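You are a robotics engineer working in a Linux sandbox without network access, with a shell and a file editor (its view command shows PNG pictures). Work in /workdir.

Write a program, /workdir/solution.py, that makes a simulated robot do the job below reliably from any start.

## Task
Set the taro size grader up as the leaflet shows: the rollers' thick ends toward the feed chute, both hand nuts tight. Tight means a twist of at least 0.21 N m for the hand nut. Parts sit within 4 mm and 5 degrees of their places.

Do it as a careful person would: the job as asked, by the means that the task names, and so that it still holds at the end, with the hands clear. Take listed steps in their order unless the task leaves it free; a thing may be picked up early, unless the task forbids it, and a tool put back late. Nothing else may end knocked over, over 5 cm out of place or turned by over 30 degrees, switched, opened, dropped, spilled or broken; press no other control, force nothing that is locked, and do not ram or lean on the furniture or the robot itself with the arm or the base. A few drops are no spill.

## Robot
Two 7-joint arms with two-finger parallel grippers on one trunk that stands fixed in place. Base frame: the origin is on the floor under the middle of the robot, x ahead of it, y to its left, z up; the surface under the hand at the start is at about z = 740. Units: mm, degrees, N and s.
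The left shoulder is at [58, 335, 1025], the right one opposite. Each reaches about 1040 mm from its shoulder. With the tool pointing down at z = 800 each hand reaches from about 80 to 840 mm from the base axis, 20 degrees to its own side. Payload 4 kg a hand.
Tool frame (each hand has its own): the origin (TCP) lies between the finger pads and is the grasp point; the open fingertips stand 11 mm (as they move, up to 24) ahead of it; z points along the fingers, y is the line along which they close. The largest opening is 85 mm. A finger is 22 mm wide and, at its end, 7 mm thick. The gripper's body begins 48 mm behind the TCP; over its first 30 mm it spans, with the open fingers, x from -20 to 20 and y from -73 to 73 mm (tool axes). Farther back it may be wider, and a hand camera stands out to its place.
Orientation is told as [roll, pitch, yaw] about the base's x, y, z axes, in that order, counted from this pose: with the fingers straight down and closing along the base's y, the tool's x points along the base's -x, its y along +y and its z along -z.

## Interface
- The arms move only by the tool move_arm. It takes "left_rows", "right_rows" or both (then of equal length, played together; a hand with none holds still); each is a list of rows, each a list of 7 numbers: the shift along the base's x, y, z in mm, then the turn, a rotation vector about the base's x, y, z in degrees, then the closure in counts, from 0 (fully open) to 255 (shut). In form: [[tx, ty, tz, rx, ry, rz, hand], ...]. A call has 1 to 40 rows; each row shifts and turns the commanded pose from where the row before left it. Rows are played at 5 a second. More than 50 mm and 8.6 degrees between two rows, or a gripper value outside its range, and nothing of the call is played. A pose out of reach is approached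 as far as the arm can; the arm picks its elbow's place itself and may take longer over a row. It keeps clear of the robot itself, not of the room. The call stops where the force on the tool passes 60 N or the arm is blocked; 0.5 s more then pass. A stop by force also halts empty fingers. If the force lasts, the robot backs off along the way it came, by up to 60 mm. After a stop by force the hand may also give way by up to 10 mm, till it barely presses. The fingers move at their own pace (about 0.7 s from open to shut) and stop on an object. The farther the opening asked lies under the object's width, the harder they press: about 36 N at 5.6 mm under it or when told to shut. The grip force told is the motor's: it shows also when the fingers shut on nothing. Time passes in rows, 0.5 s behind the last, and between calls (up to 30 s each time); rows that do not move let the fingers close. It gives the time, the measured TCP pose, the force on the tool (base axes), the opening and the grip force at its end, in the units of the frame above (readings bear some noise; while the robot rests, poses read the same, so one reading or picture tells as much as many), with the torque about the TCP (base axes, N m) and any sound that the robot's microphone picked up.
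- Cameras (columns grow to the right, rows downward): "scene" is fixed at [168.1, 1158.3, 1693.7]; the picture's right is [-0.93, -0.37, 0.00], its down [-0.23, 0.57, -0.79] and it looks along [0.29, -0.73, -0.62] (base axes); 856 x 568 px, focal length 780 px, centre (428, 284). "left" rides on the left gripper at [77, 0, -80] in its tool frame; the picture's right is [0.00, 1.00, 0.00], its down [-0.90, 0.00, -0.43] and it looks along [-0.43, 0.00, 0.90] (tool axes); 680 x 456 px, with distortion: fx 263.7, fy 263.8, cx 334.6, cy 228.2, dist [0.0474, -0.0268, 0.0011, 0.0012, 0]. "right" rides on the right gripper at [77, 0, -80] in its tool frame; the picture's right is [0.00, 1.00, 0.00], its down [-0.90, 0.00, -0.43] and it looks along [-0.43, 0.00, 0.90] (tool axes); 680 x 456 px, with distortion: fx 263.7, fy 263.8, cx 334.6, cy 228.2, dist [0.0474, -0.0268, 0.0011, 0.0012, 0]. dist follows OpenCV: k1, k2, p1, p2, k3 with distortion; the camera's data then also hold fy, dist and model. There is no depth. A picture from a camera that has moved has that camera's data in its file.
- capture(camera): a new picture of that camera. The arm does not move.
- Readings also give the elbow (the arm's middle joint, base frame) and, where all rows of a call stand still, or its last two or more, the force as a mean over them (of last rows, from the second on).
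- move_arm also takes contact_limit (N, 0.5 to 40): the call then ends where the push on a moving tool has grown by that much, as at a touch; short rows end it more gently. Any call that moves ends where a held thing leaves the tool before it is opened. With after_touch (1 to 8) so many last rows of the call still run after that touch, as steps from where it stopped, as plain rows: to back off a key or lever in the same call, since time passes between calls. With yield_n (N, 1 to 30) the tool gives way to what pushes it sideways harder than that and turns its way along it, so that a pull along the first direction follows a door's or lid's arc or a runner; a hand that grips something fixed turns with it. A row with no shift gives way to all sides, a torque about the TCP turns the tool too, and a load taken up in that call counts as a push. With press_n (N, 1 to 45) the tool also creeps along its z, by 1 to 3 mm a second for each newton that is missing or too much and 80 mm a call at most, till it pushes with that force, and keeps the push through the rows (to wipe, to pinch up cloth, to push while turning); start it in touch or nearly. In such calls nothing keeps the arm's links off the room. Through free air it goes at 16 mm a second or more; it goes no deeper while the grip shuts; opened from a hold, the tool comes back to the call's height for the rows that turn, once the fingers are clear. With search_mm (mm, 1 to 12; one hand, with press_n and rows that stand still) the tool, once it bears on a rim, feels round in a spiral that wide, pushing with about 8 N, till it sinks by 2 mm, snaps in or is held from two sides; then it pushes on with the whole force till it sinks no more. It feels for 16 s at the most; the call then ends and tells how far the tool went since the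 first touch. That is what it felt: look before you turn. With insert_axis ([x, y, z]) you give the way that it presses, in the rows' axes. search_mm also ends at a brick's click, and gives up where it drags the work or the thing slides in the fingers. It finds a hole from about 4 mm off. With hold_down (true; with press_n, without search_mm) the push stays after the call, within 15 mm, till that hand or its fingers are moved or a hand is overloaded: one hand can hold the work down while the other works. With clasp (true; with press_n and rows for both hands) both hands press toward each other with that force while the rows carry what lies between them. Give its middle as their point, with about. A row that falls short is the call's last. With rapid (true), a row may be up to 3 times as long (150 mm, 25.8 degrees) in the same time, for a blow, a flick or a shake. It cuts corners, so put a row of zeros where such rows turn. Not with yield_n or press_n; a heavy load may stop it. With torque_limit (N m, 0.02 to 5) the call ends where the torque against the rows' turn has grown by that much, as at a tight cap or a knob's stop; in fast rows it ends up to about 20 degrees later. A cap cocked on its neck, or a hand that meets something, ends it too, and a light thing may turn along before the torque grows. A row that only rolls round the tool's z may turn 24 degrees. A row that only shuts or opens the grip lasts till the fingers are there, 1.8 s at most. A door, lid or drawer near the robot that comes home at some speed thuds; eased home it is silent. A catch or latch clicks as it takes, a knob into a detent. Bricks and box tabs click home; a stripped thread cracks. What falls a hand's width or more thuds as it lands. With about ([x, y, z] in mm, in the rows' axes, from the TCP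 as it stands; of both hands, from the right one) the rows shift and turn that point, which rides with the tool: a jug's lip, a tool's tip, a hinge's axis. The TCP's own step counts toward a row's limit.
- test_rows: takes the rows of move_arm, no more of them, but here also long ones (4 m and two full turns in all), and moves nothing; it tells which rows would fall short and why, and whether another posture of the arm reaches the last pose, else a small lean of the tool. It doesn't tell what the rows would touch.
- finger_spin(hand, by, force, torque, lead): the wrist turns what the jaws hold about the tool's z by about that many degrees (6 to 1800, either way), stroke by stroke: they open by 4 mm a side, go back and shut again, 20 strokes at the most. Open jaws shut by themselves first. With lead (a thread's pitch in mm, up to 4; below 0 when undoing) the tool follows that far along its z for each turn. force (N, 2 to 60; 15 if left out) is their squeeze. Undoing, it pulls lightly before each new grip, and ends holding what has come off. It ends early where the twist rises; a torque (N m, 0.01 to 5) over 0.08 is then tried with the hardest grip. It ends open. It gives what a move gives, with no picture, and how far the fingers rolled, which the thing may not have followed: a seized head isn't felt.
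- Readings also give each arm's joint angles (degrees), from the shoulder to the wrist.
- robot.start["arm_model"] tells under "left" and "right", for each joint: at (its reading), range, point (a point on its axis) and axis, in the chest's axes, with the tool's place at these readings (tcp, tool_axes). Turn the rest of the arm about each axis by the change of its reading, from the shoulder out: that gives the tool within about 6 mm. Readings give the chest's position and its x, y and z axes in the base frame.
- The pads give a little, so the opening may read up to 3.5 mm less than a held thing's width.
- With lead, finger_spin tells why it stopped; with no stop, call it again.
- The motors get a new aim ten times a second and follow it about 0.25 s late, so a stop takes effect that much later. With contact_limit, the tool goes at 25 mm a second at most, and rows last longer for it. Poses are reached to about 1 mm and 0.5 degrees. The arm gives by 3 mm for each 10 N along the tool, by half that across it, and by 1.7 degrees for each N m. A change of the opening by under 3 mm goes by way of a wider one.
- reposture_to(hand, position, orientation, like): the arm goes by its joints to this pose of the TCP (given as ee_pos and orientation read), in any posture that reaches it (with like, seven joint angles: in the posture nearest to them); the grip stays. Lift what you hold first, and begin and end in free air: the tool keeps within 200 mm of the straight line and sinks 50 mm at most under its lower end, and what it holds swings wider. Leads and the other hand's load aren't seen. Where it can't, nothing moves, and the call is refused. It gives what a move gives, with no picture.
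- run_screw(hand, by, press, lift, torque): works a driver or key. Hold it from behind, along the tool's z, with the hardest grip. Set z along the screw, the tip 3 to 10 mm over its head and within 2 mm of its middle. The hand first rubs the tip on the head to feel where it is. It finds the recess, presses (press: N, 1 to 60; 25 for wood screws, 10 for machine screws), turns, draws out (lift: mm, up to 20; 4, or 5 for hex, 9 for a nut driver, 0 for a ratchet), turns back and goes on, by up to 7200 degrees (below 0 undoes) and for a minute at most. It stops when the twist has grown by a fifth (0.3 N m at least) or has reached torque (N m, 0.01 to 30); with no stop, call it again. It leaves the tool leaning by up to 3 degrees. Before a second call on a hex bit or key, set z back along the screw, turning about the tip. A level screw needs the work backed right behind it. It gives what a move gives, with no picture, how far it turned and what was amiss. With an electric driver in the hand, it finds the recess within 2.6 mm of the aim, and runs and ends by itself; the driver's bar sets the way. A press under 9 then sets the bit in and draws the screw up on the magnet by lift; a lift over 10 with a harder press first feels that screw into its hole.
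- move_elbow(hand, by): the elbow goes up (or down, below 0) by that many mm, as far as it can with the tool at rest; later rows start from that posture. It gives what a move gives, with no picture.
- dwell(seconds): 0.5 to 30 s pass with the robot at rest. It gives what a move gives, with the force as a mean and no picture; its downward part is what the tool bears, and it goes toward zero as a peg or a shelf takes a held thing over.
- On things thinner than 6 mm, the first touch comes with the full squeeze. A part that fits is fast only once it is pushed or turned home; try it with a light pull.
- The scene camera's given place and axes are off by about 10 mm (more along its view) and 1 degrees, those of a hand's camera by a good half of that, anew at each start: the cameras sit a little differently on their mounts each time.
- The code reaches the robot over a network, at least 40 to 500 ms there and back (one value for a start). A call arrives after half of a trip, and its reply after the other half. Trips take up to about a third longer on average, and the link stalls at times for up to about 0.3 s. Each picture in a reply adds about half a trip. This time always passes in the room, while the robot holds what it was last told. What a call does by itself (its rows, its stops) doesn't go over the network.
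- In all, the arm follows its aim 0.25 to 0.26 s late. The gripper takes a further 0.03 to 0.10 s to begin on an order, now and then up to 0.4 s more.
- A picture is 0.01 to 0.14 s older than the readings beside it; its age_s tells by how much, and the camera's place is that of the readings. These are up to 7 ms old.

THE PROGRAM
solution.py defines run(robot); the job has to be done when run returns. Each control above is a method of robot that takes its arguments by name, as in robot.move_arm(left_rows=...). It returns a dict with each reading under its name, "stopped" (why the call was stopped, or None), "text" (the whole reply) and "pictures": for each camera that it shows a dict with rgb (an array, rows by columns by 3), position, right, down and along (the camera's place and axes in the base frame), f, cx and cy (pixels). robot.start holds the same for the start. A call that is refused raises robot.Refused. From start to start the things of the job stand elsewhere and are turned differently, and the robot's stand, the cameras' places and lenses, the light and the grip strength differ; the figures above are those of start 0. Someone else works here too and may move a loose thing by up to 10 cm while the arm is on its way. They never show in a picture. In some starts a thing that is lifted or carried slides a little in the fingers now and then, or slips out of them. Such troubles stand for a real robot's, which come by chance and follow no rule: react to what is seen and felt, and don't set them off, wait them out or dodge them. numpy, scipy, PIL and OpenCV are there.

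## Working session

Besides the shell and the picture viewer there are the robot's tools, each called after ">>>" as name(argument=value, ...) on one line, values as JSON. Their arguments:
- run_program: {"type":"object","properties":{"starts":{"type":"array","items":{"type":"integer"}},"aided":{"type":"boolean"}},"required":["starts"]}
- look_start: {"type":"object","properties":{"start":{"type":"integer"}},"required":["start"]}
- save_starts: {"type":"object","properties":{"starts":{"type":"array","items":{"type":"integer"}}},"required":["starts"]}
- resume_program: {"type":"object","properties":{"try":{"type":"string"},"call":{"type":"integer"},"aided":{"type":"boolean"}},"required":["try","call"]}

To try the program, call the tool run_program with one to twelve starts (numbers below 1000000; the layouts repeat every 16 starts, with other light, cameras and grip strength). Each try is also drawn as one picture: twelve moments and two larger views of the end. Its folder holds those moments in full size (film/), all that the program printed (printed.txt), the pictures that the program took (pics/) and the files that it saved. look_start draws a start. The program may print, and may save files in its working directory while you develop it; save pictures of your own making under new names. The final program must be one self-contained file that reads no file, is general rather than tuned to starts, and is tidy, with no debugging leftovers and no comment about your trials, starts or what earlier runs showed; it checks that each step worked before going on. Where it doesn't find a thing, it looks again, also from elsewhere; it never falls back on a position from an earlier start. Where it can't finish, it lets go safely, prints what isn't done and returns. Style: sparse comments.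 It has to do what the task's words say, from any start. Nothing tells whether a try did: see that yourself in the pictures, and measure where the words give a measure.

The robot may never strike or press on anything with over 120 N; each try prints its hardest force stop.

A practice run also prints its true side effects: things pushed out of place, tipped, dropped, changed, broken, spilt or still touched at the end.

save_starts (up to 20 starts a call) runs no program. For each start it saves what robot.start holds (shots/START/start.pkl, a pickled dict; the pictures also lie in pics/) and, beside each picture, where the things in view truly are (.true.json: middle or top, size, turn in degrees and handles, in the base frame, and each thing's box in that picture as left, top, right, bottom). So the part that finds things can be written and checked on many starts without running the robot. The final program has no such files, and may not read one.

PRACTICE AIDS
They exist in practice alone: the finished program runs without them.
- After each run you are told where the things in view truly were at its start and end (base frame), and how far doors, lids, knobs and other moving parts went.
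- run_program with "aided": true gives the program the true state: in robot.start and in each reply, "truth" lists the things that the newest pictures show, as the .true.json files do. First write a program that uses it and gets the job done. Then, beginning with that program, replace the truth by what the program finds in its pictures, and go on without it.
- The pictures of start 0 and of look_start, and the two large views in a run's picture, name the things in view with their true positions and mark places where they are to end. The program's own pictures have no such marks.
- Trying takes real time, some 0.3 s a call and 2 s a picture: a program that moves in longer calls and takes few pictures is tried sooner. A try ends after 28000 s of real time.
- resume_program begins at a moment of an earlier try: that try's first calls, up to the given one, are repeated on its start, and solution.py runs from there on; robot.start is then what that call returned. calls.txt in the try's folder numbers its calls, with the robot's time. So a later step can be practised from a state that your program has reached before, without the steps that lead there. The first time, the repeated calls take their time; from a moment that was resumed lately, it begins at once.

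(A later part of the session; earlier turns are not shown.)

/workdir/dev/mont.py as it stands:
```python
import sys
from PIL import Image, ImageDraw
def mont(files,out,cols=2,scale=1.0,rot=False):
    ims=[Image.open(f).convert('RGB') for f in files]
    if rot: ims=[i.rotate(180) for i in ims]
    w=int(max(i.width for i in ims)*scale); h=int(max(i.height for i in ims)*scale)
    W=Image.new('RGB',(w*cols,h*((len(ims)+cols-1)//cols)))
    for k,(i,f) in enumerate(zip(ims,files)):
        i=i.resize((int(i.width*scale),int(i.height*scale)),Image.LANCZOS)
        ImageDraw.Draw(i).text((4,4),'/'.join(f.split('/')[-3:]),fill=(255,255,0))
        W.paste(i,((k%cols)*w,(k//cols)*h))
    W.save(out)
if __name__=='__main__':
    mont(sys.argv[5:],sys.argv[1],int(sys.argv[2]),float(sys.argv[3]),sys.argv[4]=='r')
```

View /tmp/a.png

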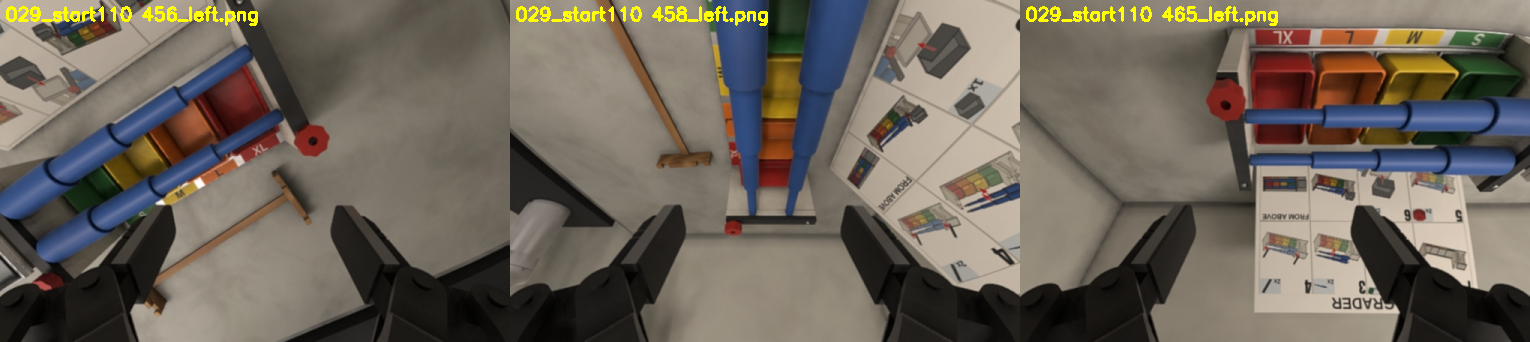

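```bash
cd /workdir; for r in 104 112; do echo == $r; python3 - <<EOF
import glob,json,numpy as np
for f in sorted(glob.glob('runs/029_start$r/pics/*.json')):
    j=json.load(open(f))
    if 'scene' in f: continue
    p=np.array(j['position']); r,d,a=map(np.array,(j['right'],j['down'],j['along']))
    z=-0.43*d+0.9*a; x=-0.9*d-0.43*a
    print(f.split('/')[-1][:-5],(p-77*x+80*z).round().astype(int),end='; ')
EOF
echo; done
```

```text
== 104
000_left [ 462  287 1065]; 000_right [ 434 -151 1059]; 015_left [ 400  350 1041]; 018_left [ 679  330 1061]; 021_left [ 541   59 1081]; 023_left [644  -8 963]; 026_left [644 151 964]; 030_left [643 231 964]; 033_left [642 361 963]; 035_left [ 381   60 1029]; 039_right [ 399 -351 1038]; 041_right [ 681 -330 1062]; 044_right [ 540  -58 1079]; 048_right [643  72 965]; 052_right [647 -89 966]; 057_right [ 648 -169  965]; 061_right [ 650 -300  964]; 063_right [ 381  -59 1029]; 070_left [637 240 970]; 072_left [637 240 970]; 075_left [637 241 970]; 077_left [637 241 971]; 080_left [636 240 971]; 082_left [636 240 971]; 085_left [702 273 973]; 087_left [668 154 972]; 091_left [704 279 971]; 096_right [ 464 -223  840]; 106_right [697 -65 961]; 117_right [690 -65 846]; 121_right [684 -85 874]; 125_right [ 689 -344  843]; 133_right [637 -19 870]; 146_right [638 -19 846]; 149_right [687 -19 876]; 151_right [ 559 -370  841]; 159_right [ 565 -424  982]; 163_right [ 520 -367  972]; 165_right [ 586 -367  972]; 173_right [ 654 -375  840]; 182_right [663 104 871]; 191_right [652 106 844]; 194_right [693  49 875]; 205_right [ 667 -248  842]; 218_right [ 693 -209  972]; 221_right [ 664 -124  971]; 230_right [ 690 -214  971]; 232_right [ 667 -249  842]; 240_right [638 146 960]; 251_right [637 115 847]; 255_right [674 116 868]; 258_right [ 629 -141 1005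]; 260_right [ 676   59 1014]; 264_right [ 604  226 1050]; 270_left [485  98 826]; 281_left [727  72 920]; 297_left [716  72 912]; 300_left [ 711   58 1001]; 304_left [556  96 827]; 315_left [659  72 919]; 324_left [659  73 913]; 328_left [ 661   65 1001]; 330_left [ 676 -110 1012]; 332_left [ 675  104 1004]; 336_left [ 631  200 1005]; 338_left [379 397 833]; 352_left [441 362 981]; 354_left [373 336 971]; 359_left [430 434 971]; 361_left [373 390 831]; 370_left [629 204 934]; 372_left [620 204 935]; 378_left [620 204 924]; 384_left [643 204 972]; 386_left [705 270 971]; 389_left [646 237 971]; 391_left [700 215 983]; 397_left [673 146 972]; 400_left [693 197 982]; 403_left [593 204 959]; 411_left [615 204 933]; 419_left [599 204 933]; 421_left [695 225 975]; 425_right [398 160 829]; 444_left [293 235 972]; 446_left [403 171 968]; 448_left [379 262 971]; 453_right [351 191 830]; 463_right [ 693 -154  932]; 479_right [ 685 -155  936]; 482_right [ 694 -174  975]; 485_right [ 628  -87 1004]; 488_right [ 629   27 1003]; 490_right [ 628  200 1004]; 494_left [489 486 835]; 506_left [625 204 932]; 527_left [625 205 950]; 529_left [627 194 965]; 533_right [395 105 832]; 548_right [ 624 -153  932]; 563_right [ 626 -153  950]; 566_right [ 623 -164  965]; 568_right [ 628  -88 1003]; 571_right [ 627   28 1003]; 573_right [ 628  198 1005]; 576_left [746 394 839]; 584_left [655 259 963]; 593_left [656 265 976]; 596_left [ 695  266 1003]; 598_left [ 676 -110 1010]; 600_left [ 674  105 1004]; 604_left [ 631  200 1005]; 607_left [ 624 -114 1005]; 609_left [ 647  102 1003]; 611_left [ 626  253 1005]; 
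== 112
000_left [ 424  177 1122]; 000_right [ 425 -176 1093]; 014_left [ 400  351 1040]; 017_left [ 683  333 1059]; 019_left [ 541   59 1082]; 022_left [648  -9 965]; 024_left [646 149 966]; 028_left [646 230 964]; 031_left [644 361 964]; 033_left [ 381   60 1031]; 037_right [ 400 -349 1038]; 039_right [ 677 -328 1064]; 042_right [ 540  -62 1079]; 045_right [646  71 967]; 049_right [651 -88 966]; 054_right [ 651 -168  965]; 058_right [ 653 -300  966]; 060_right [ 380  -61 1032]; 064_right [ 629 -276  838]; 079_right [639 -97 959]; 093_right [636 -86 844]; 098_right [673 -66 867]; 102_right [ 798 -380  839]; 118_right [638 -19 872]; 133_right [638 -32 842]; 139_right [695 -37 876]; 142_right [ 598 -384  840]; 156_right [636  65 871]; 172_right [636  60 845]; 175_right [714  68 876]; 180_right [ 718 -235  840]; 189_right [635 146 962]; 202_right [637 121 847]; 206_right [714 152 874]; 209_right [ 622 -114 1001]; 211_right [ 629   28 1000]; 213_right [ 627  199 1002]; 217_left [554  95 824]; 226_left [726  75 919]; 237_left [712  72 912]; 240_left [ 766   26 1000]; 242_left [481  92 824]; 252_left [659  72 918]; 267_left [659  71 914]; 270_left [ 659   66 1002]; 272_left [ 629 -145 1004]; 274_left [ 673  106 1006]; 279_left [ 632  201 1005]; 281_left [338 364 835]; 292_left [625 206 931]; 294_left [619 205 932]; 296_left [612 204 928]; 301_left [611 203 926]; 307_left [641 202 973]; 310_left [700 269 971]; 313_left [644 237 972]; 316_left [588 201 966]; 330_left [615 203 933]; 346_left [597 204 934]; 348_left [693 227 975]; 353_left [547 570 836]; 373_left [ 617 -153  933]; 382_left [ 598 -153  934]; 384_left [ 711 -142  974]; 386_left [ 626  -88 1006]; 388_left [ 673  105 1004]; 393_left [ 629  200 1005]; 396_left [353 126 834]; 411_left [624 205 934]; 436_left [624 207 950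]; 439_left [624 193 965]; 446_right [403  20 832]; 458_right [ 625 -154  933]; 474_right [ 624 -154  950]; 478_right [ 625 -165  965]; 480_right [ 648 -163 1005]; 482_right [ 678   60 1012]; 484_right [ 628  201 1000]; 487_left [677 426 835]; 500_left [652 278 961]; 507_left [654 278 978]; 510_left [ 696  280 1002]; 513_left [ 623 -115 1004]; 515_left [ 674  109 1004]; 517_left [ 648  271 1003]; 519_left [ 673  -60 1004]; 522_left [ 624   54 1004]; 524_left [ 673  280 1004]; 
```

View /workdir/runs/029_start112/film.png

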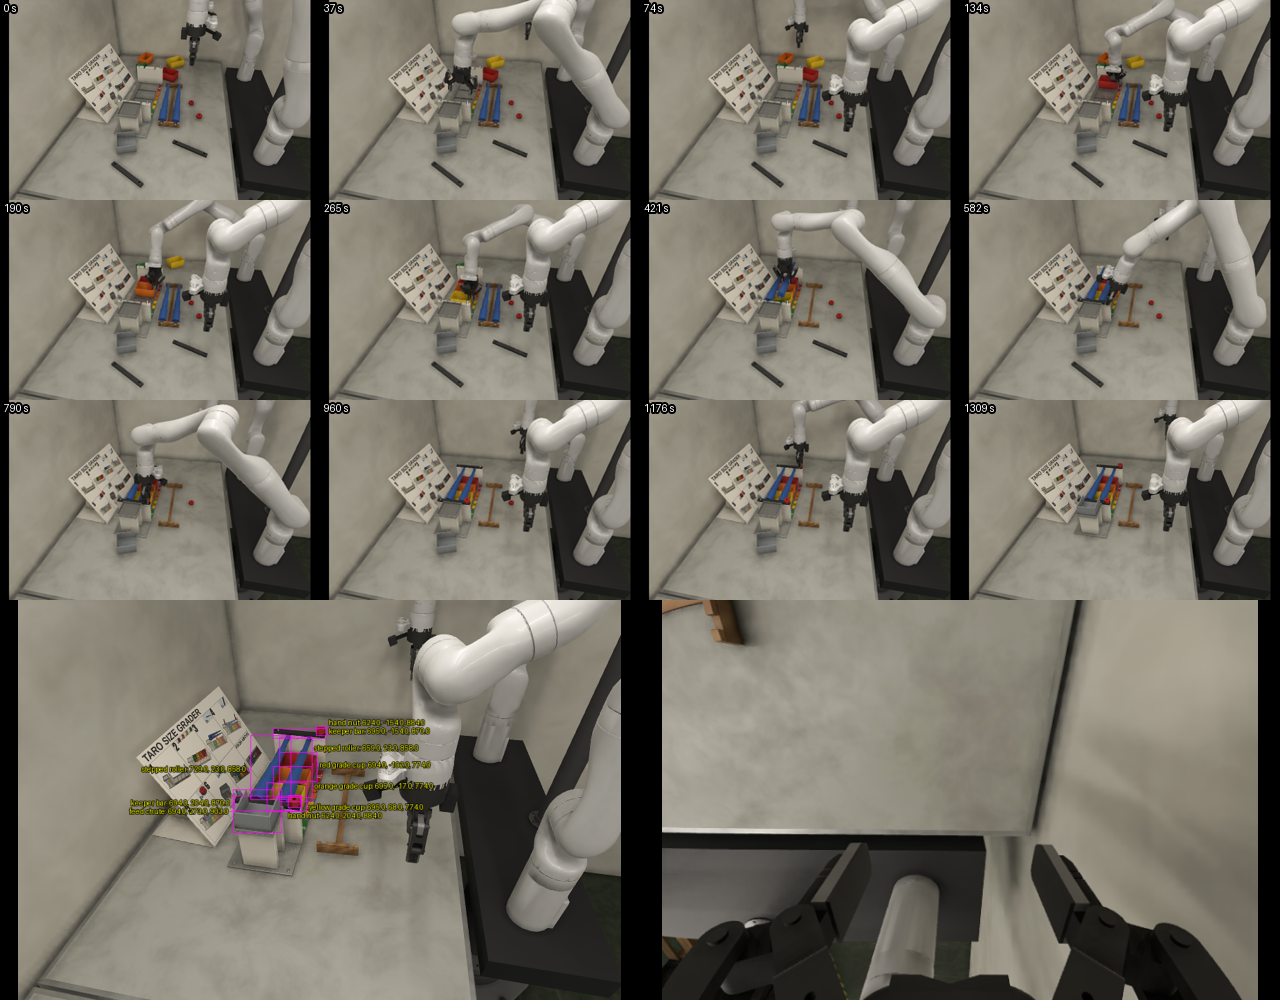

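```bash
cd /workdir; P=runs/029_start112/pics; python3 dev/mont.py /tmp/a.png 3 0.9 n $P/281_left.png $P/292_left.png $P/294_left.png $P/296_left.png $P/301_left.png $P/310_left.png $P/313_left.png $P/316_left.png $P/330_left.png; P=runs/029_start104/pics; python3 dev/mont.py /tmp/b.png 3 0.9 n $P/361_left.png $P/370_left.png $P/372_left.png $P/378_left.png $P/386_left.png $P/397_left.png $P/151_right.png $P/159_right.png $P/173_right.png
```

```text
(no output)
```

View /tmp/a.png

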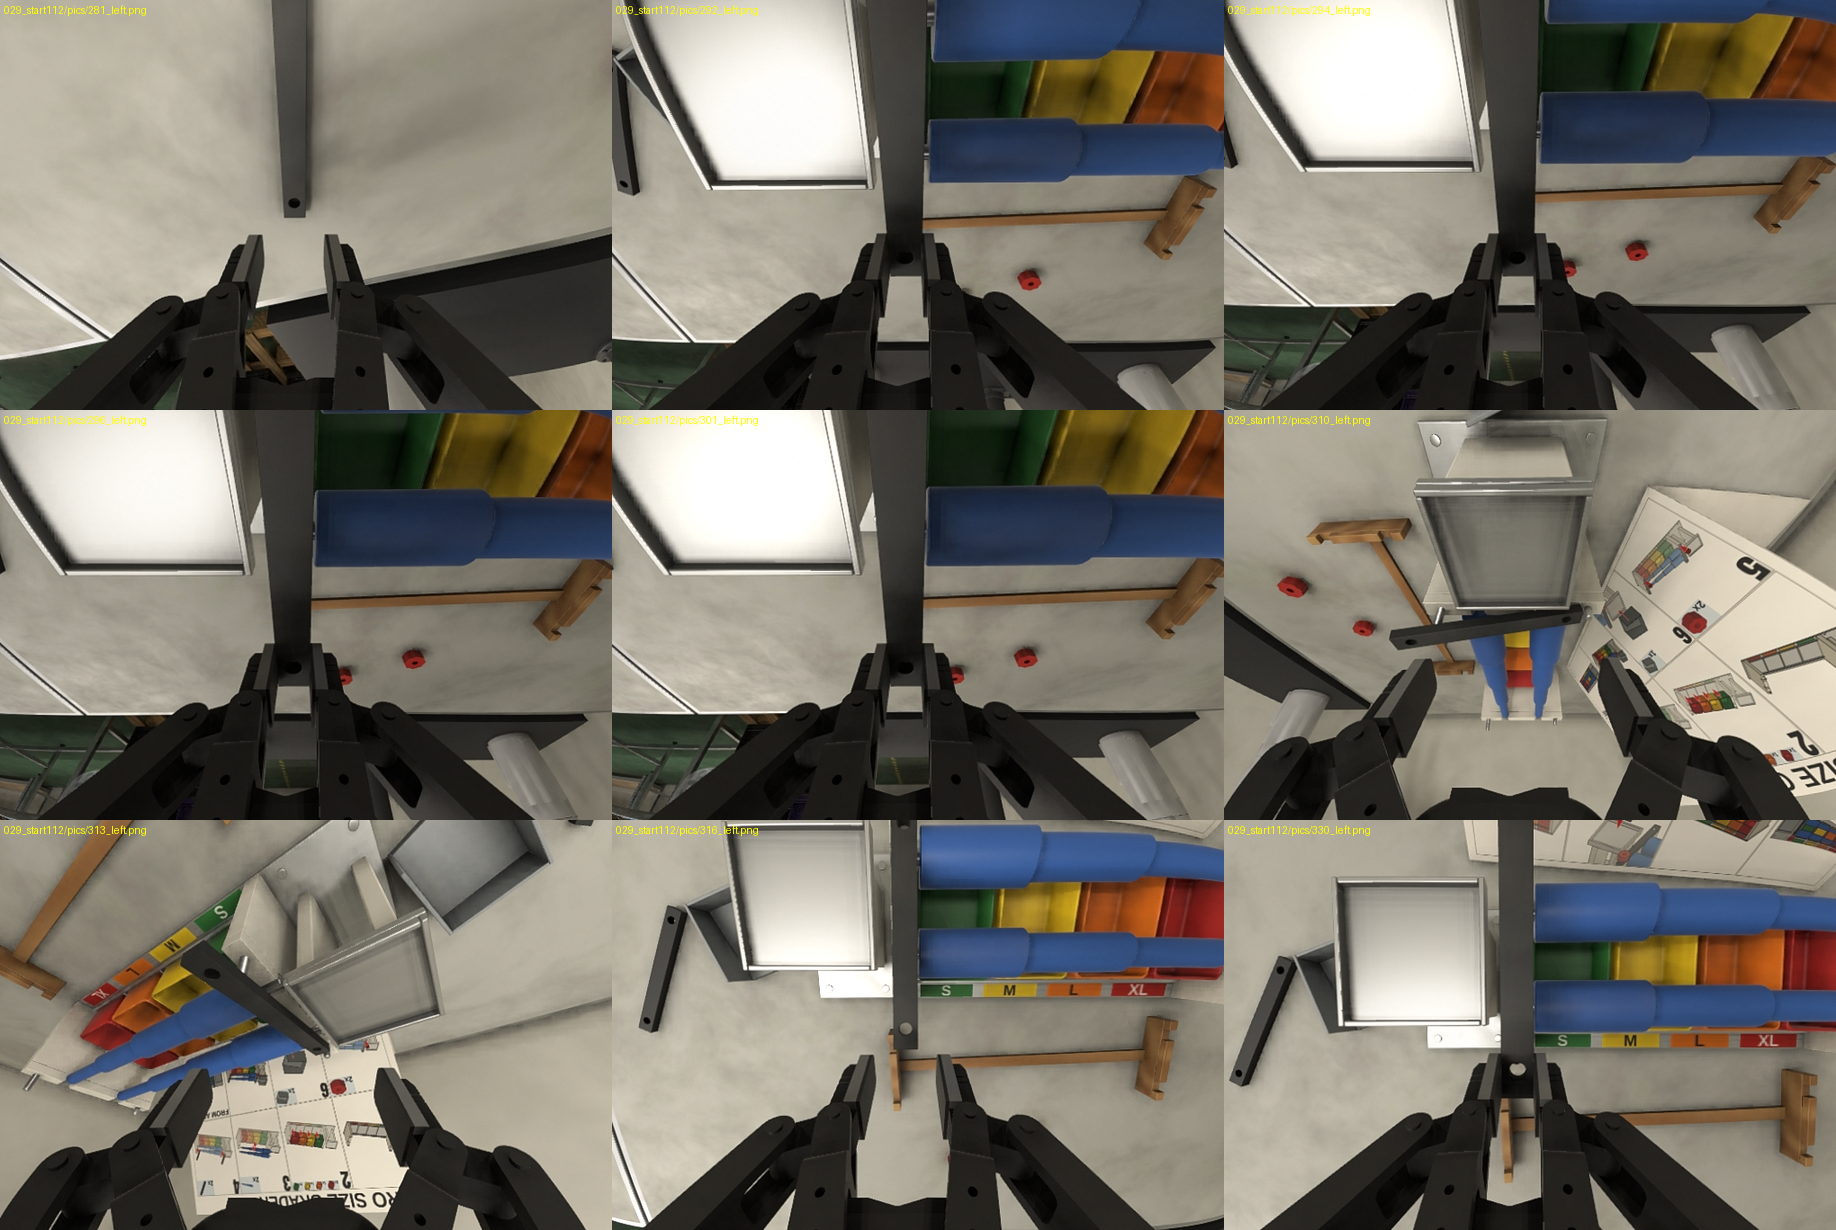

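View /tmp/b.png

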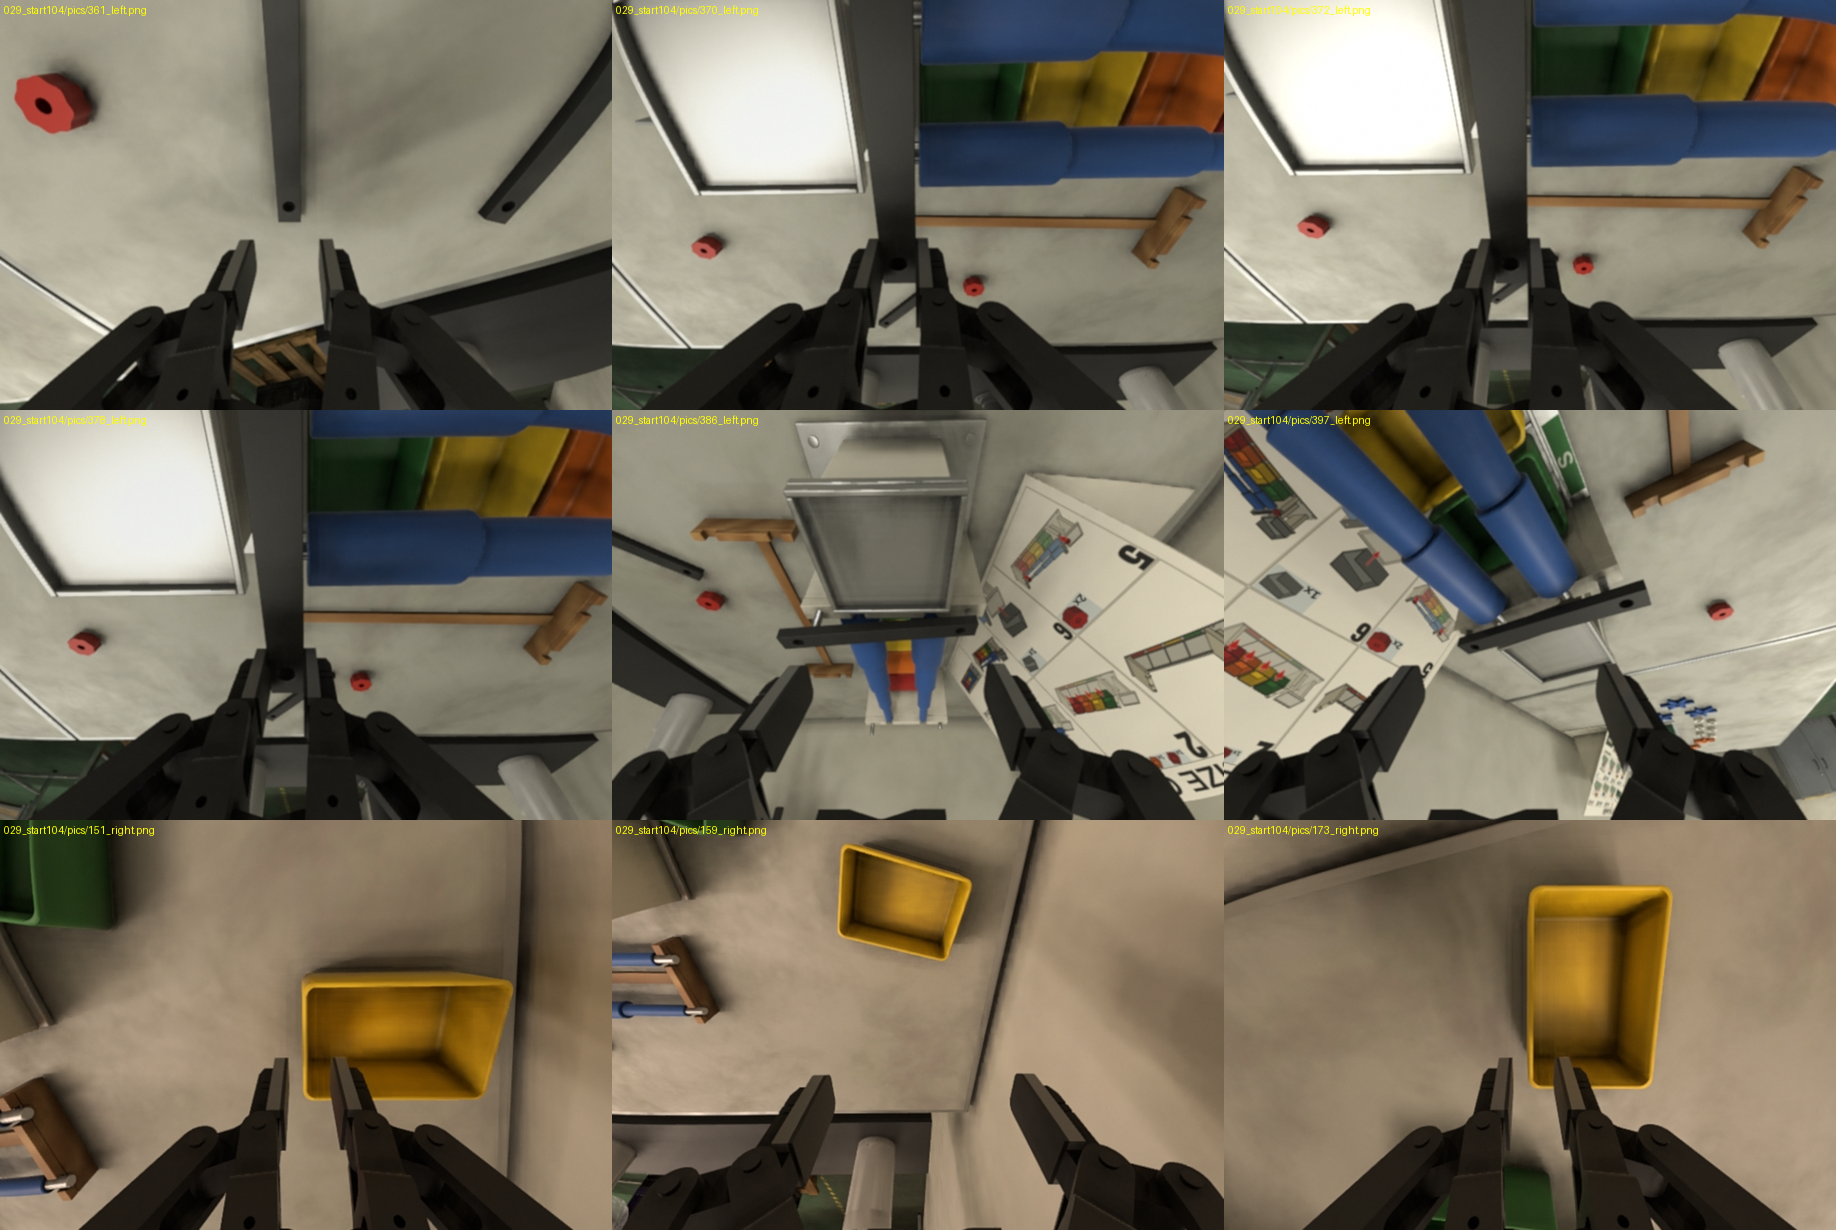

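```bash
cd /workdir; cat src/c_vision.py; grep -n "def bar_model" -A8 src/b_models.py; cat dev/mkheld.py; cat dev/bheld.py; cat dev/lib.py; ls /tmp/*.pkl; dev/build.sh dev/rec.py dev/run1.py
```

```text
# ---------------------------------------------------------------- pictures

CAMERA_MOUNT = at(76.9, 0, -80) @ turn(Y, -25.47) @ turn(Z, 90)
MOUNT_SPREAD = np.array([5, 5, 8, 0.6, 0.6, 0.6, 0.001])
CANVAS = (760, 500)
HUES = {"red": (-2, 17), "orange": (24, 11), "yellow": (49, 15), "green": (125, 50), "blue": (222, 28)}


def ramp(value, low, high):
    return np.clip((value - low) / (high - low), 0, 1)


def camera_pose(picture):
    T = np.eye(4)
    axes = np.array([picture["right"], picture["down"], picture["along"]]).T
    T[:3, :3] = Rotation.from_matrix(axes).as_matrix()
    T[:3, 3] = picture["position"]
    return T


class View:
    """An undistorted, white-balanced picture from a hand camera."""

    def __init__(self, picture, mount, opening):
        self.mount, self.opening = mount, opening
        self.nominal = camera_pose(picture)
        self.tool = self.nominal @ inv(CAMERA_MOUNT)
        self.focal = picture["f"]
        self.middle = np.array(CANVAS) / 2
        lens = np.array([[picture["f"], 0, picture["cx"] - 0.5],
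                         [0, picture.get("fy", picture["f"]), picture["cy"] - 0.5], [0, 0, 1]])
        ideal = np.array([[self.focal, 0, self.middle[0]], [0, self.focal, self.middle[1]], [0, 0, 1]])
        u, v = cv2.initUndistortRectifyMap(lens, np.array(picture.get("dist", [0.0] * 5)), None, ideal,
                                           CANVAS, cv2.CV_32FC1)
        height, width = picture["rgb"].shape[:2]
        self.inside = (u > 2) & (u < width - 3) & (v > 2) & (v < height - 3)
        self.pixels = cv2.remap(picture["rgb"], u, v, cv2.INTER_CUBIC, borderMode=cv2.BORDER_REPLICATE)
        some = self.pixels[self.inside][::11].astype(float)
        plain = some[(some.max(1) > 60) & (some.max(1) < 250) & (np.ptp(some, axis=1) < 0.4 * some.max(1))]
        plain = plain[plain.sum(1) >= np.median(plain.sum(1))] if len(plain) > 50 else np.full((1, 3), 150.0)
        self.gains = np.diag(1 / np.median(plain, axis=0))
        self.layers, self.cleared_for = {}, None

    @property
    def rgb(self):
        return cv2.transform(self.pixels.astype(np.float32), self.gains)

    def pose(self, mount=None):
        return self.nominal @ twist(self.mount if mount is None else mount)

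    def project(self, points, mount=None):
        mount = self.mount if mount is None else mount
        c = carry(inv(self.pose(mount)), points)
        uv = self.focal * (1 + mount[6]) * c[..., :2] / np.maximum(c[..., 2:], 1.0) + self.middle
        return np.where(c[..., 2:] > 1, uv, -1e4)

    def on_plane(self, uv, z):
        T = self.pose()
        ray = T[:3, :3] @ np.r_[(uv - self.middle) / (self.focal * (1 + self.mount[6])), 1]
        return T[:3, 3] + ray * (z - T[2, 3]) / min(ray[2], -1e-3)

    def flatten(self, image, plane, size):
        """The image as it lies on a plane; the plane's x and y axes are one pixel long."""
        focal = self.focal * (1 + self.mount[6])
        lens = np.array([[focal, 0, self.middle[0]], [0, focal, self.middle[1]], [0, 0, 1]])
        homography = lens @ (inv(self.pose()) @ plane)[:3, [0, 1, 3]]
        a, b, c = homography[2]
        ahead = a * np.arange(size[0]) + b * np.arange(size[1])[:, None] + c > 0
        flags = cv2.INTER_LINEAR | cv2.WARP_INVERSE_MAP
        return (cv2.warpPerspective(np.asarray(image, np.float32), homography, size, flags=flags).T * ahead.T).T

    def unhidden(self, blockers):
        """Where neither the hand nor one of the blockers is in the picture."""
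        mask = sum((self.silhouette(model.solids, pose) for model, pose in blockers), np.zeros_like(self.clear()))
        return (cv2.dilate(mask, np.ones((3, 3))) == 0) * self.clear()

    def rays(self, pixels):
        return unit(np.c_[pixels - self.middle, np.full(len(pixels), self.focal)]) @ self.pose()[:3, :3].T

    def relief(self, things, colour):
        """For each pixel, the height at which it meets one of the things; out of sight if that has this colour."""
        grid = np.mgrid[1:CANVAS[1]:4, 1:CANVAS[0]:4]
        eye, rays = self.pose()[:3, 3], self.rays(grid[::-1].reshape(2, -1).T + 0.5)
        heights = np.full(len(rays), TABLE)
        for model, pose in things:
            near = np.flatnonzero(norm(np.cross(rays, carry(pose, model.centre) - eye), axis=1) < model.radius)
            depth = np.min([s.depth(carry(inv(pose), eye), rays[near] @ pose[:3, :3]) for s in model.shell], axis=0)
            near, depth = near[depth < np.inf], depth[depth < np.inf]
            heights[near] = np.maximum(heights[near], eye[2] + depth * rays[near, 2] * (model.colour_name != colour))
        return cv2.resize(heights.reshape(grid.shape[1:]), CANVAS, interpolation=cv2.INTER_NEAREST)

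    def silhouette(self, solids, pose):
        mask = np.zeros(CANVAS[::-1], np.uint8)
        camera = self.pose()
        for solid in solids:
            corners = carry(pose, solid.corners)
            depth = (corners - camera[:3, 3]) @ camera[:3, 2] - 10
            front, back = depth > 0, depth <= 0
            if front.any():
                share = (depth[front, None] / (depth[front, None] - depth[None, back]))[..., None]
                cut = corners[front, None] * (1 - share) + corners[None, back] * share
                uv = self.project(np.vstack([corners[front], cut.reshape(-1, 3)]))
                cv2.fillConvexPoly(mask, cv2.convexHull(np.round(uv * 8).astype(np.int32)), 1, shift=3)
        return mask

    def clear(self):
        """Where the picture shows the scene and not the hand itself."""
        if self.cleared_for is None or abs(self.cleared_for - self.mount).max() > 0.3:
            hand = self.silhouette(fingers(self.opening), self.tool)
            margin = 7 if self.mount.any() else 41
            self.layers["clear"] = (self.inside & (cv2.dilate(hand, np.ones((margin, margin))) == 0)).astype(np.uint8)
            self.cleared_for = self.mount.copy()
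        return self.layers["clear"]

    def likeness(self, colour):
        """How much each pixel looks like a colour, from 0 to 1."""
        if colour not in self.layers:
            soft = cv2.GaussianBlur(self.rgb, (0, 0), 0.7)
            hue, saturation, value = cv2.split(cv2.cvtColor(soft, cv2.COLOR_RGB2HSV))
            if colour in HUES:
                centre, width = HUES[colour]
                layer = (ramp(abs(wrap(hue - centre)), width + 3, width - 3) * ramp(saturation, 0.22, 0.42)
                         * ramp(value, 0.04, 0.08))
            else:
                light = (value if colour == "black" else soft.min(2)) * self.inside
                small = cv2.resize(light, None, fx=0.25, fy=0.25, interpolation=cv2.INTER_AREA)
                ground = cv2.morphologyEx(small, cv2.MORPH_CLOSE, np.ones((17, 17)))
                ground = cv2.resize(cv2.blur(ground, (5, 5)), CANVAS) + 0.02
                if colour == "black":
                    layer = ramp(value / ground, 0.8, 0.45) * ramp(saturation, 0.45, 0.3)
                elif colour == "ink":
                    layer = ramp(soft.min(2) / ground, 0.9, 0.4)
                else:
                    tint = cv2.GaussianBlur(np.log((abs(soft[..., 2]) + 0.02) / (abs(soft[..., 0]) + 0.02)), (0, 0), 1)
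                    layer = np.maximum(ramp(tint, 0.025, 0.06), ramp(value, 0.55, 0.4)) * ramp(saturation, 0.3, 0.2)
            self.layers[colour] = np.round(layer * 255).astype(np.uint8)
        return self.layers[colour] * np.float32(1 / 255)


def sample(image, uv):
    uv = uv.astype(np.float32)
    grid = uv if uv.ndim == 3 else uv[:, None]
    values = cv2.remap(image, grid[..., 0], grid[..., 1], cv2.INTER_LINEAR)
    return values if uv.ndim == 3 else values[:, 0]


def visible_edges(view, model, pose, blockers=()):
    """The model's edge samples in sight: index, pixel, outward normal, and whether they bound a colour."""
    eye = view.pose()[:3, 3]
    local_eye = carry(inv(pose), eye)
    sight = unit(local_eye - model.points)
    first, second = (sight * model.first).sum(1), (sight * model.second).sum(1)
    rim = first * second < 0
    uv = view.project(carry(pose, model.points))
    wanted = np.where(model.painted, first > 0.25, rim | (~model.smooth & (first > 0)))
    index = np.flatnonzero(wanted & (sample(view.clear(), uv) > 0))
    index = index[~model.hides(model.points[index] + 0.5 * sight[index], local_eye)]
    index = index[~hidden(blockers, carry(pose, model.points[index] + 2 * sight[index]), eye)]
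    if not len(index):
        return index, np.zeros((0, 2)), np.zeros((0, 2)), np.zeros(0, bool)
    points, uv, painted = model.points[index], uv[index], model.painted[index]
    tangent = view.project(carry(pose, points + 0.1 * model.along[index])) - uv
    outward = model.second[index] + model.first[index] * ~painted[:, None]
    outward = view.project(carry(pose, points + 0.1 * outward)) - uv
    normal = unit(tangent[:, ::-1] * (1, -1))
    normal *= np.where((normal * outward).sum(1) < 0, -1, 1)[:, None]
    bounds = model.colour[index] != ""
    if (bounds & ~painted).any():
        body = view.silhouette([s for s in model.solids if s.colour], pose)
        bounds &= painted | (rim[index] & (sample(body, uv + 2.5 * normal) == 0))
    return index, uv, normal, bounds


def find_edges(view, colours, uv, normal, bounds, reach):
    """The offset along each normal to the likeliest edge in the picture, and that edge's strength."""
    steps = np.arange(-reach - 3, reach + 3.1, 0.5)
    line = uv[:, None] + normal[:, None] * steps[:, None]
    side, rgb = normal[:, None, ::-1] * (1, -1), view.rgb
    profile = sum(sample(rgb, line + k * side) for k in (-1, 0, 1)) / 3
    slope = norm(cv2.Sobel(cv2.GaussianBlur(profile, (5, 1), 1.0), -1, 1, 0, ksize=1), axis=2)
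    score = np.minimum(slope, 0.15) + 0.1 * slope
    for colour in set(colours[bounds]):
        rows = bounds & (colours == colour)
        like = sample(view.likeness(colour), line[rows])
        step = np.roll(like, 5, 1) - np.roll(like, -5, 1)
        score[rows] *= np.clip(2 * step, 0.25 if reach < 4 else 0, 1)
    peak = (slope >= np.roll(slope, 1, 1)) & (slope > np.roll(slope, -1, 1)) & (abs(steps) <= reach)
    score *= peak & (sample(view.clear(), line) > 0)
    best = (score / (1 + (steps / reach) ** 2)).argmax(1).clip(1, len(steps) - 2)
    rows = np.arange(len(uv))
    before, top, after = (slope[rows, best + k] for k in (-1, 0, 1))
    offset = steps[best] + 0.25 * (after - before) / np.maximum(2 * top - before - after, 1e-6)
    return offset, np.where(score[rows, best] > 0.008, top, 0)


Fit = namedtuple("Fit", "pose match weakest count closeness")
NEAR = 230.0
ON_TABLE = np.array([30, 30, 1e-3, 1e-4, 1e-4, 20])
FREE = np.array([15, 15, 15, 10, 10, 10.0])


def fit(model, pose, views, spread=ON_TABLE, reaches=(16, 10, 6, 4, 2.5, 2), blockers=(), axes=None,
        calibrate=False, tolerance=1.0, judged=None):
    """Moves a model onto the edges in the views, within a prior spread along the given axes.

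    With calibrate, the views' camera mounts are corrected too.
    """
    axes = at(*carry(pose, model.centre)) if axes is None else axes
    mounts = list({id(v.mount): v.mount for v in views}.values()) if calibrate else []
    prior = np.concatenate([spread] + [MOUNT_SPREAD] * len(mounts))
    state = np.concatenate([np.zeros(6)] + mounts)
    slot = {id(m): slice(6 + 7 * k, 13 + 7 * k) for k, m in enumerate(mounts)}
    held_in_axes = inv(axes) @ pose

    def misses(values, view, points, normal, target):
        mount = values[slot[id(view.mount)]] if calibrate else None
        uv = view.project(carry(axes @ twist(values) @ held_in_axes, points), mount)
        return ((uv - target) * normal).sum(1)

    for reach in reaches:
        current, pairs, shares = axes @ twist(state) @ held_in_axes, [], []
        for view in views:
            index, uv, normal, bounds = visible_edges(view, model, current, blockers)
            if reach > 5 and bounds.sum() > 10:
                index, uv, normal, bounds = index[bounds], uv[bounds], normal[bounds], bounds[bounds]
            if len(index):
                distance = np.median(norm(carry(current, model.points[index]) - view.pose()[:3, 3], axis=1))
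                zoom = np.clip(NEAR / distance, 1, 2)
                pixels = round(2 * reach * zoom) / 2
                offset, strength = find_edges(view, model.colour[index], uv, normal, bounds, pixels)
                weight = ramp(strength, 0.015, 0.15) * np.where(bounds, 1, 0.4)
                shares.append(np.full(len(index), min(1, 60 / len(index))))
                pairs.append((weight, (view, model.points[index], normal / zoom, uv + normal * offset[:, None])))
        if not pairs:
            return Fit(pose, 0.0, 0.0, 0, 0.0)
        weight = np.concatenate([w for w, _ in pairs])

        def errors(values):
            return np.concatenate([misses(values, *pair) for _, pair in pairs])

        error = errors(state)
        slope = np.array([errors(state + d) - error for d in np.diag(prior * 1e-3)]).T / (prior * 1e-3)
        step = np.zeros(len(state))
        for scale in reach * np.array([0.6, 0.4, 0.3, 0.2, 0.2]):
            trust = weight * np.concatenate(shares) / (1 + ((error + slope @ step) / scale) ** 2) / (0.3 * reach) ** 2
            information = slope.T @ (slope * trust[:, None]) + np.diag(prior ** -2.0)
            step = -np.linalg.solve(information, slope.T @ (trust * error) + state / prior ** 2)
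        state = state + step
        for mount in mounts:
            mount[:] = state[slot[id(mount)]]
    error = np.where(weight > 0.02, abs(errors(state)), np.inf)
    matched = error < tolerance
    given = np.diag(9 / (prior if judged is None else judged) ** 2)
    support = [rows.T @ rows + given for rows in (slope[matched], slope)]
    weakest = np.linalg.eigvals(np.linalg.solve(support[1], support[0])).real.min()
    return Fit(axes @ twist(state) @ held_in_axes, matched.mean(), weakest, len(error), np.exp(-error ** 2).mean())
60:def bar_model():
61-    holes = [(level(circle(4.9, x, sides=16)[::side], 5 + 5 * side), side * Z, None)
62-             for x in (-STUD, STUD) for side in (1, -1)]
63-    return Model([box(-85, 85, -9, 9, 0, 10, colour="black")], holes, spacing=2)
64-
65-
66-def nut_model():
67-    solids = [Prism(circle(15.2), 5, 19, colour="red"), Prism(circle(9, sides=12), 0, 5, drawn=False)]
68-    holes = [(level(circle(4.5, sides=16), 19), Z, None), (level(circle(4.5, sides=16)[::-1], 0), -Z, None)]
# collects views of held parts, with the truth, into /tmp/held.pkl
exec(open('dev/lib.py').read())
out=[]
for run in sorted(glob.glob('runs/016_*')):
    G,M=run_state(run); L=load_log(run); seen=set()
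    for line in open(run+'/trace.txt'):
        m=re.match(r'\[(\d+) .*?\]\s+fast ([a-z ]+?) \[',line)
        if not m or m[1] in seen: continue
        seen.add(m[1]); n=int(m[1]); r=L[n][2]
        if L[n][0]!='capture': continue
        h=L[n][1]['camera']; last=[x[2] for x in L[:n] if x[0]!='capture'][-1]
        out.append(dict(name=f'{run[-2:]}:{n}',kind=m[2],pic=r['pictures'][h],mount=M[h],w=last[h+'_grip_width'],truth=r['truth'],G=G))
pickle.dump(out,open('/tmp/held.pkl','wb')); print(len(out))
import sys,time
exec(open('dev/lib.py').read())
def trace(*a): pass
H=pickle.load(open('/tmp/held.pkl','rb')); rng=np.random.default_rng(0); res={}
ALL={k.name:k for k in CUPS+[ROLLER,BAR,NUT,CHUTE]}
part_of=int(sys.argv[1]); t0=time.time()
for i,d in enumerate(H):
    if i%2!=part_of or (len(sys.argv)>2 and sys.argv[2] not in d['kind']): continue
    v=View(with_rgb(d['pic']),d['mount'],d['w']); kind=ALL[d['kind']]; tp=true_parts(d['truth'])
    c=[(norm(carry(T,k.model.centre)-v.tool[:3,3]),j) for j,(k,T,t) in enumerate(tp) if k is kind]
    if not c: continue
    j=min(c)[1]; T=tp[j][1]
    if kind is CHUTE or kind is ROLLER:
        T=max((fit(kind.model,T@q,[v],np.array([1,1,1,1,1,1.]),(4,3,2)) for q in QUARTERS[::1 if kind is CHUTE else 2]),key=lambda f:f.match*f.count).pose
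    sc=Scene(dict(left=d['G'],right=d['G'])); part=[p for p in sc.parts if p.kind is kind][0]
    sc.sights+= [(k.model,P) for jj,(k,P,t) in enumerate(tp) if jj!=j and k is not ROLLER and k is not CHUTE]
    ref=fit(kind.model,T,[v],np.array([1,1,1,.7,.7,.7]),(4,3,2,2),sc.blockers()); T=ref.pose
    w={'roller':32,'keeper bar':18,'hand nut':31}.get(kind.name,3); pads=v.tool@at(z=fingertip(w)-10)
    row=[]
    for size in (0,4,8,12):
        a=rng.uniform(-60,60); dv=np.r_[size*np.sin(np.radians(a)),0,size*np.cos(np.radians(a)),0,rng.normal()*size*.4*(kind is not ROLLER),0]
        noise=rng.normal(size=6)*[.3,.2,.3,.1,.1,.1]
        part.pose=pads@inv(twist(dv+noise))@inv(pads)@T
        P=sc.in_hand(part,v,pads); part.pose=T
        e=99 if P is None else part.shift_to(P); row.append(e)
        res.setdefault((kind.name.split()[-1],size),[]).append(e)
    if max(row)>2.5: print(d['name'],kind.name,'ref %.2f %.2f'%ref[1:3],np.array(row).round(1))
for k,e in sorted(res.items()): e=np.array(e); print(k,len(e),'none',(e==99).sum(),'bad',((e>2.5)&(e<99)).sum(),'med %.2f'%np.median(e),end=' | ' if k[1]<12 else '\n')
print('time',time.time()-t0)
import pickle, glob, os
_src=''.join(open(f).read() for f in sorted(glob.glob('/workdir/src/[a-y]_*.py')))
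open('/tmp/_sol.py','w').write(_src)
exec(compile(_src,'/tmp/_sol.py','exec'))
def overlay(view,items,scale=2,blockers=(),crop=None):
    im=cv2.resize(np.clip(view.rgb*170,0,255).astype(np.uint8),None,fx=scale,fy=scale,interpolation=cv2.INTER_CUBIC)
    cl=cv2.resize(view.clear(),None,fx=scale,fy=scale); cs,_=cv2.findContours(cl,cv2.RETR_LIST,cv2.CHAIN_APPROX_NONE); cv2.drawContours(im,cs,-1,(0,90,255),1)
    U=[]
    for m,T in items:
        idx,uv,n,b=visible_edges(view,m,T,blockers)
        if not len(idx): continue
        off,st=find_edges(view,m.colour[idx],uv,n,b,2); U.append(uv)
        for p,o,s,bb in zip(uv,off,st,b):
            q=((p+.5)*scale-.5)*16
            cv2.circle(im,(int(q[0]),int(q[1])),14,((0,255,0) if bb else (0,255,255)) if abs(o)<1 and s>.02 else (255,0,255),-1,cv2.LINE_AA,4)
    if crop and U:
        U=np.vstack(U)*scale; c=(U.min(0)+U.max(0))/2
        im=cv2.getRectSubPix(im,crop,(float(int(c[0]))+.5,float(int(c[1]))+.5))
    elif crop: im=cv2.resize(im,crop)
    return im
def sheet(ims,cols,path='/tmp/a.png'):
    ims=list(ims)
    while len(ims)%cols: ims.append(np.zeros_like(ims[0]))
    cv2.imwrite(path,np.vstack([np.hstack(ims[i:i+cols]) for i in range(0,len(ims),cols)])[...,::-1])
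def load005():
    S=pickle.load(open('/workdir/runs/005_start0/shots.pkl','rb'))
    names=sorted(glob.glob('/workdir/runs/005_start0/pics/*_left.png'))[1:]+sorted(glob.glob('/workdir/runs/005_start0/pics/*_right.png'))[1:]
    M={h:np.zeros(7) for h in HANDS}
    return {int(n.split('/')[-1][:3]):View(s['pic'],M[s['hand']],s['w']) for n,s in zip(names,S)},M
def fit_dims(build,d,free,poses,views,blockers=(),iters=4,sig=2.0,spread=ON_TABLE,calibrate=False,reaches=(3,2,2)):
    """poses: list of pose, views: list of list"""
    d=dict(d)
    for it in range(iters):
        m=build(d); A=[];R=[];W=[]
        for k,(T,vs) in enumerate(zip(poses,views)):
            r=fit(m,T,vs,spread,reaches,blockers,calibrate=calibrate); poses[k]=r.pose
        ms=[]
        for key in free:
            m2=build({**d,key:d[key]+0.01})
            from scipy.spatial import cKDTree
            f=lambda q:np.c_[q.points,q.along,q.first,q.second]
            dist,j=cKDTree(f(m2)).query(f(m)); dp=(m2.points[j]-m.points)/0.01; dp[dist>0.03]=0
            ms.append(dp)
        for T,vs in zip(poses,views):
            for v in vs:
                idx,uv,n,b=visible_edges(v,m,T,blockers)
                if not len(idx): continue
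                off,st=find_edges(v,m.colour[idx],uv,n,b,2.5)
                A.append(np.array([((v.project(carry(T,m.points[idx]+0.01*dp[idx]))-uv)*n).sum(1)/0.01 for dp in ms]).T); R.append(off); W.append(ramp(st,.015,.15))
        A=np.vstack(A);R=np.concatenate(R);W=np.concatenate(W); x=np.zeros(len(free))
        for sc in (1.5,1,.6,.6):
            w=W/(1+((R-A@x)/sc)**2); H=A.T@(A*w[:,None])+np.eye(len(free))/sig**2; x=np.linalg.solve(H,A.T@(w*R))
        for key,dx in zip(free,x): d[key]=round(float(d[key]+dx),2)
        print(it,'match',round(r.match,3),'rms',np.sqrt((w*(R-A@x)**2).sum()/w.sum()).round(3),'maxstep',abs(x).max().round(2))
    print(d); return d

import json
from PIL import Image
def load_log(run):
    out=[]
    with open(run+'/log.pkl','rb') as f:
        while True:
            try: out.append(pickle.load(f))
            except (EOFError,pickle.UnpicklingError): break
    files=[p for p in sorted(glob.glob(run+'/pics/*.png'),key=lambda p:int(p.split('/')[-1].split('_')[0])) if not p.split('/')[-1].startswith('000_')]
    k=0
    for name,kw,r in out:
        for c,p in r.get('pictures',{}).items():
            if name=='start': p['file']=f'{run}/pics/000_{c}.png'
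            else: p['file']=files[k] if k<len(files) else None; k+=1
    return out
def with_rgb(p): return {**p,'rgb':np.array(Image.open(p['file']).convert('RGB'))}
def load_views(run,M=None):
    M=M or {h:np.zeros(7) for h in HANDS}; V={}; last=None
    for n,(name,kw,r) in enumerate(load_log(run)):
        if name!='capture': last=r
        elif kw['camera']!='scene':
            h=kw['camera']; v=View(with_rgb(r['pictures'][h]),M[h],last[h+'_grip_width']); v.hand=h; v.last=last; v.truth=r.get('truth'); V[n]=v
    return V,M
np.set_printoptions(precision=2,suppress=True,linewidth=180)
def survey(run):
    V,M=load_views(run); vs=list(V.values())
    T=find_grader([vs[2],vs[1]])
    r=fit(GRADER,T,vs[1:7]+vs[9:15],reaches=(10,6,4,2.5,2),calibrate=True)
    return V,M,r
def trace(*a): print(*a)
class FakeRobot:
    def __init__(s,run):
        s.log=load_log(run); s.n=0; s.start=s._get(0); s.last=s.start; s.Refused=RuntimeError
    def _get(s,n):
        r=dict(s.log[n][2]); r['pictures']={c:with_rgb(p) for c,p in r['pictures'].items()}; return r
    def __getattr__(s,name):
        def call(**kw):
            s.n+=1
            if s.n>=len(s.log): raise EOFError('end of log')
            assert s.log[s.n][0]==name,(s.n,name,s.log[s.n][0])
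            r=s._get(s.n)
            if name!='capture': s.last=r
            return r
        return call
import re
def run_state(run):
    """grader pose and mounts from a run's trace"""
    line=[l for l in open(run+'/trace.txt') if '] grader ' in l][0]
    g=[np.array(list(map(float,re.split('[ ,]+',x.strip())))) for x in re.findall(r'\[([-0-9., e]+)\]',line)]
    return twist(g[0]),dict(zip(HANDS,g[1:3]))
KINDS={'green grade cup':CUPS[3],'yellow grade cup':CUPS[2],'orange grade cup':CUPS[1],'red grade cup':CUPS[0],'stepped roller':ROLLER,'keeper bar':BAR,'hand nut':NUT,'feed chute':CHUTE}
def true_parts(truth):
    out=[]
    for t in truth:
        if t['name'] in KINDS:
            k=KINDS[t['name']]; T=at(*t['centre'],t['yaw']+90)@at(*-k.model.centre); out.append((k,T,t['tilt']))
    return out
/tmp/cal.pkl
/tmp/cal2.pkl
/tmp/held.pkl
/tmp/m1.pkl
/tmp/m2.pkl
/tmp/s16.pkl
/tmp/s46.pkl
/tmp/sA.pkl
/tmp/sB.pkl
/tmp/scenes.pkl
2126 solution.py
```

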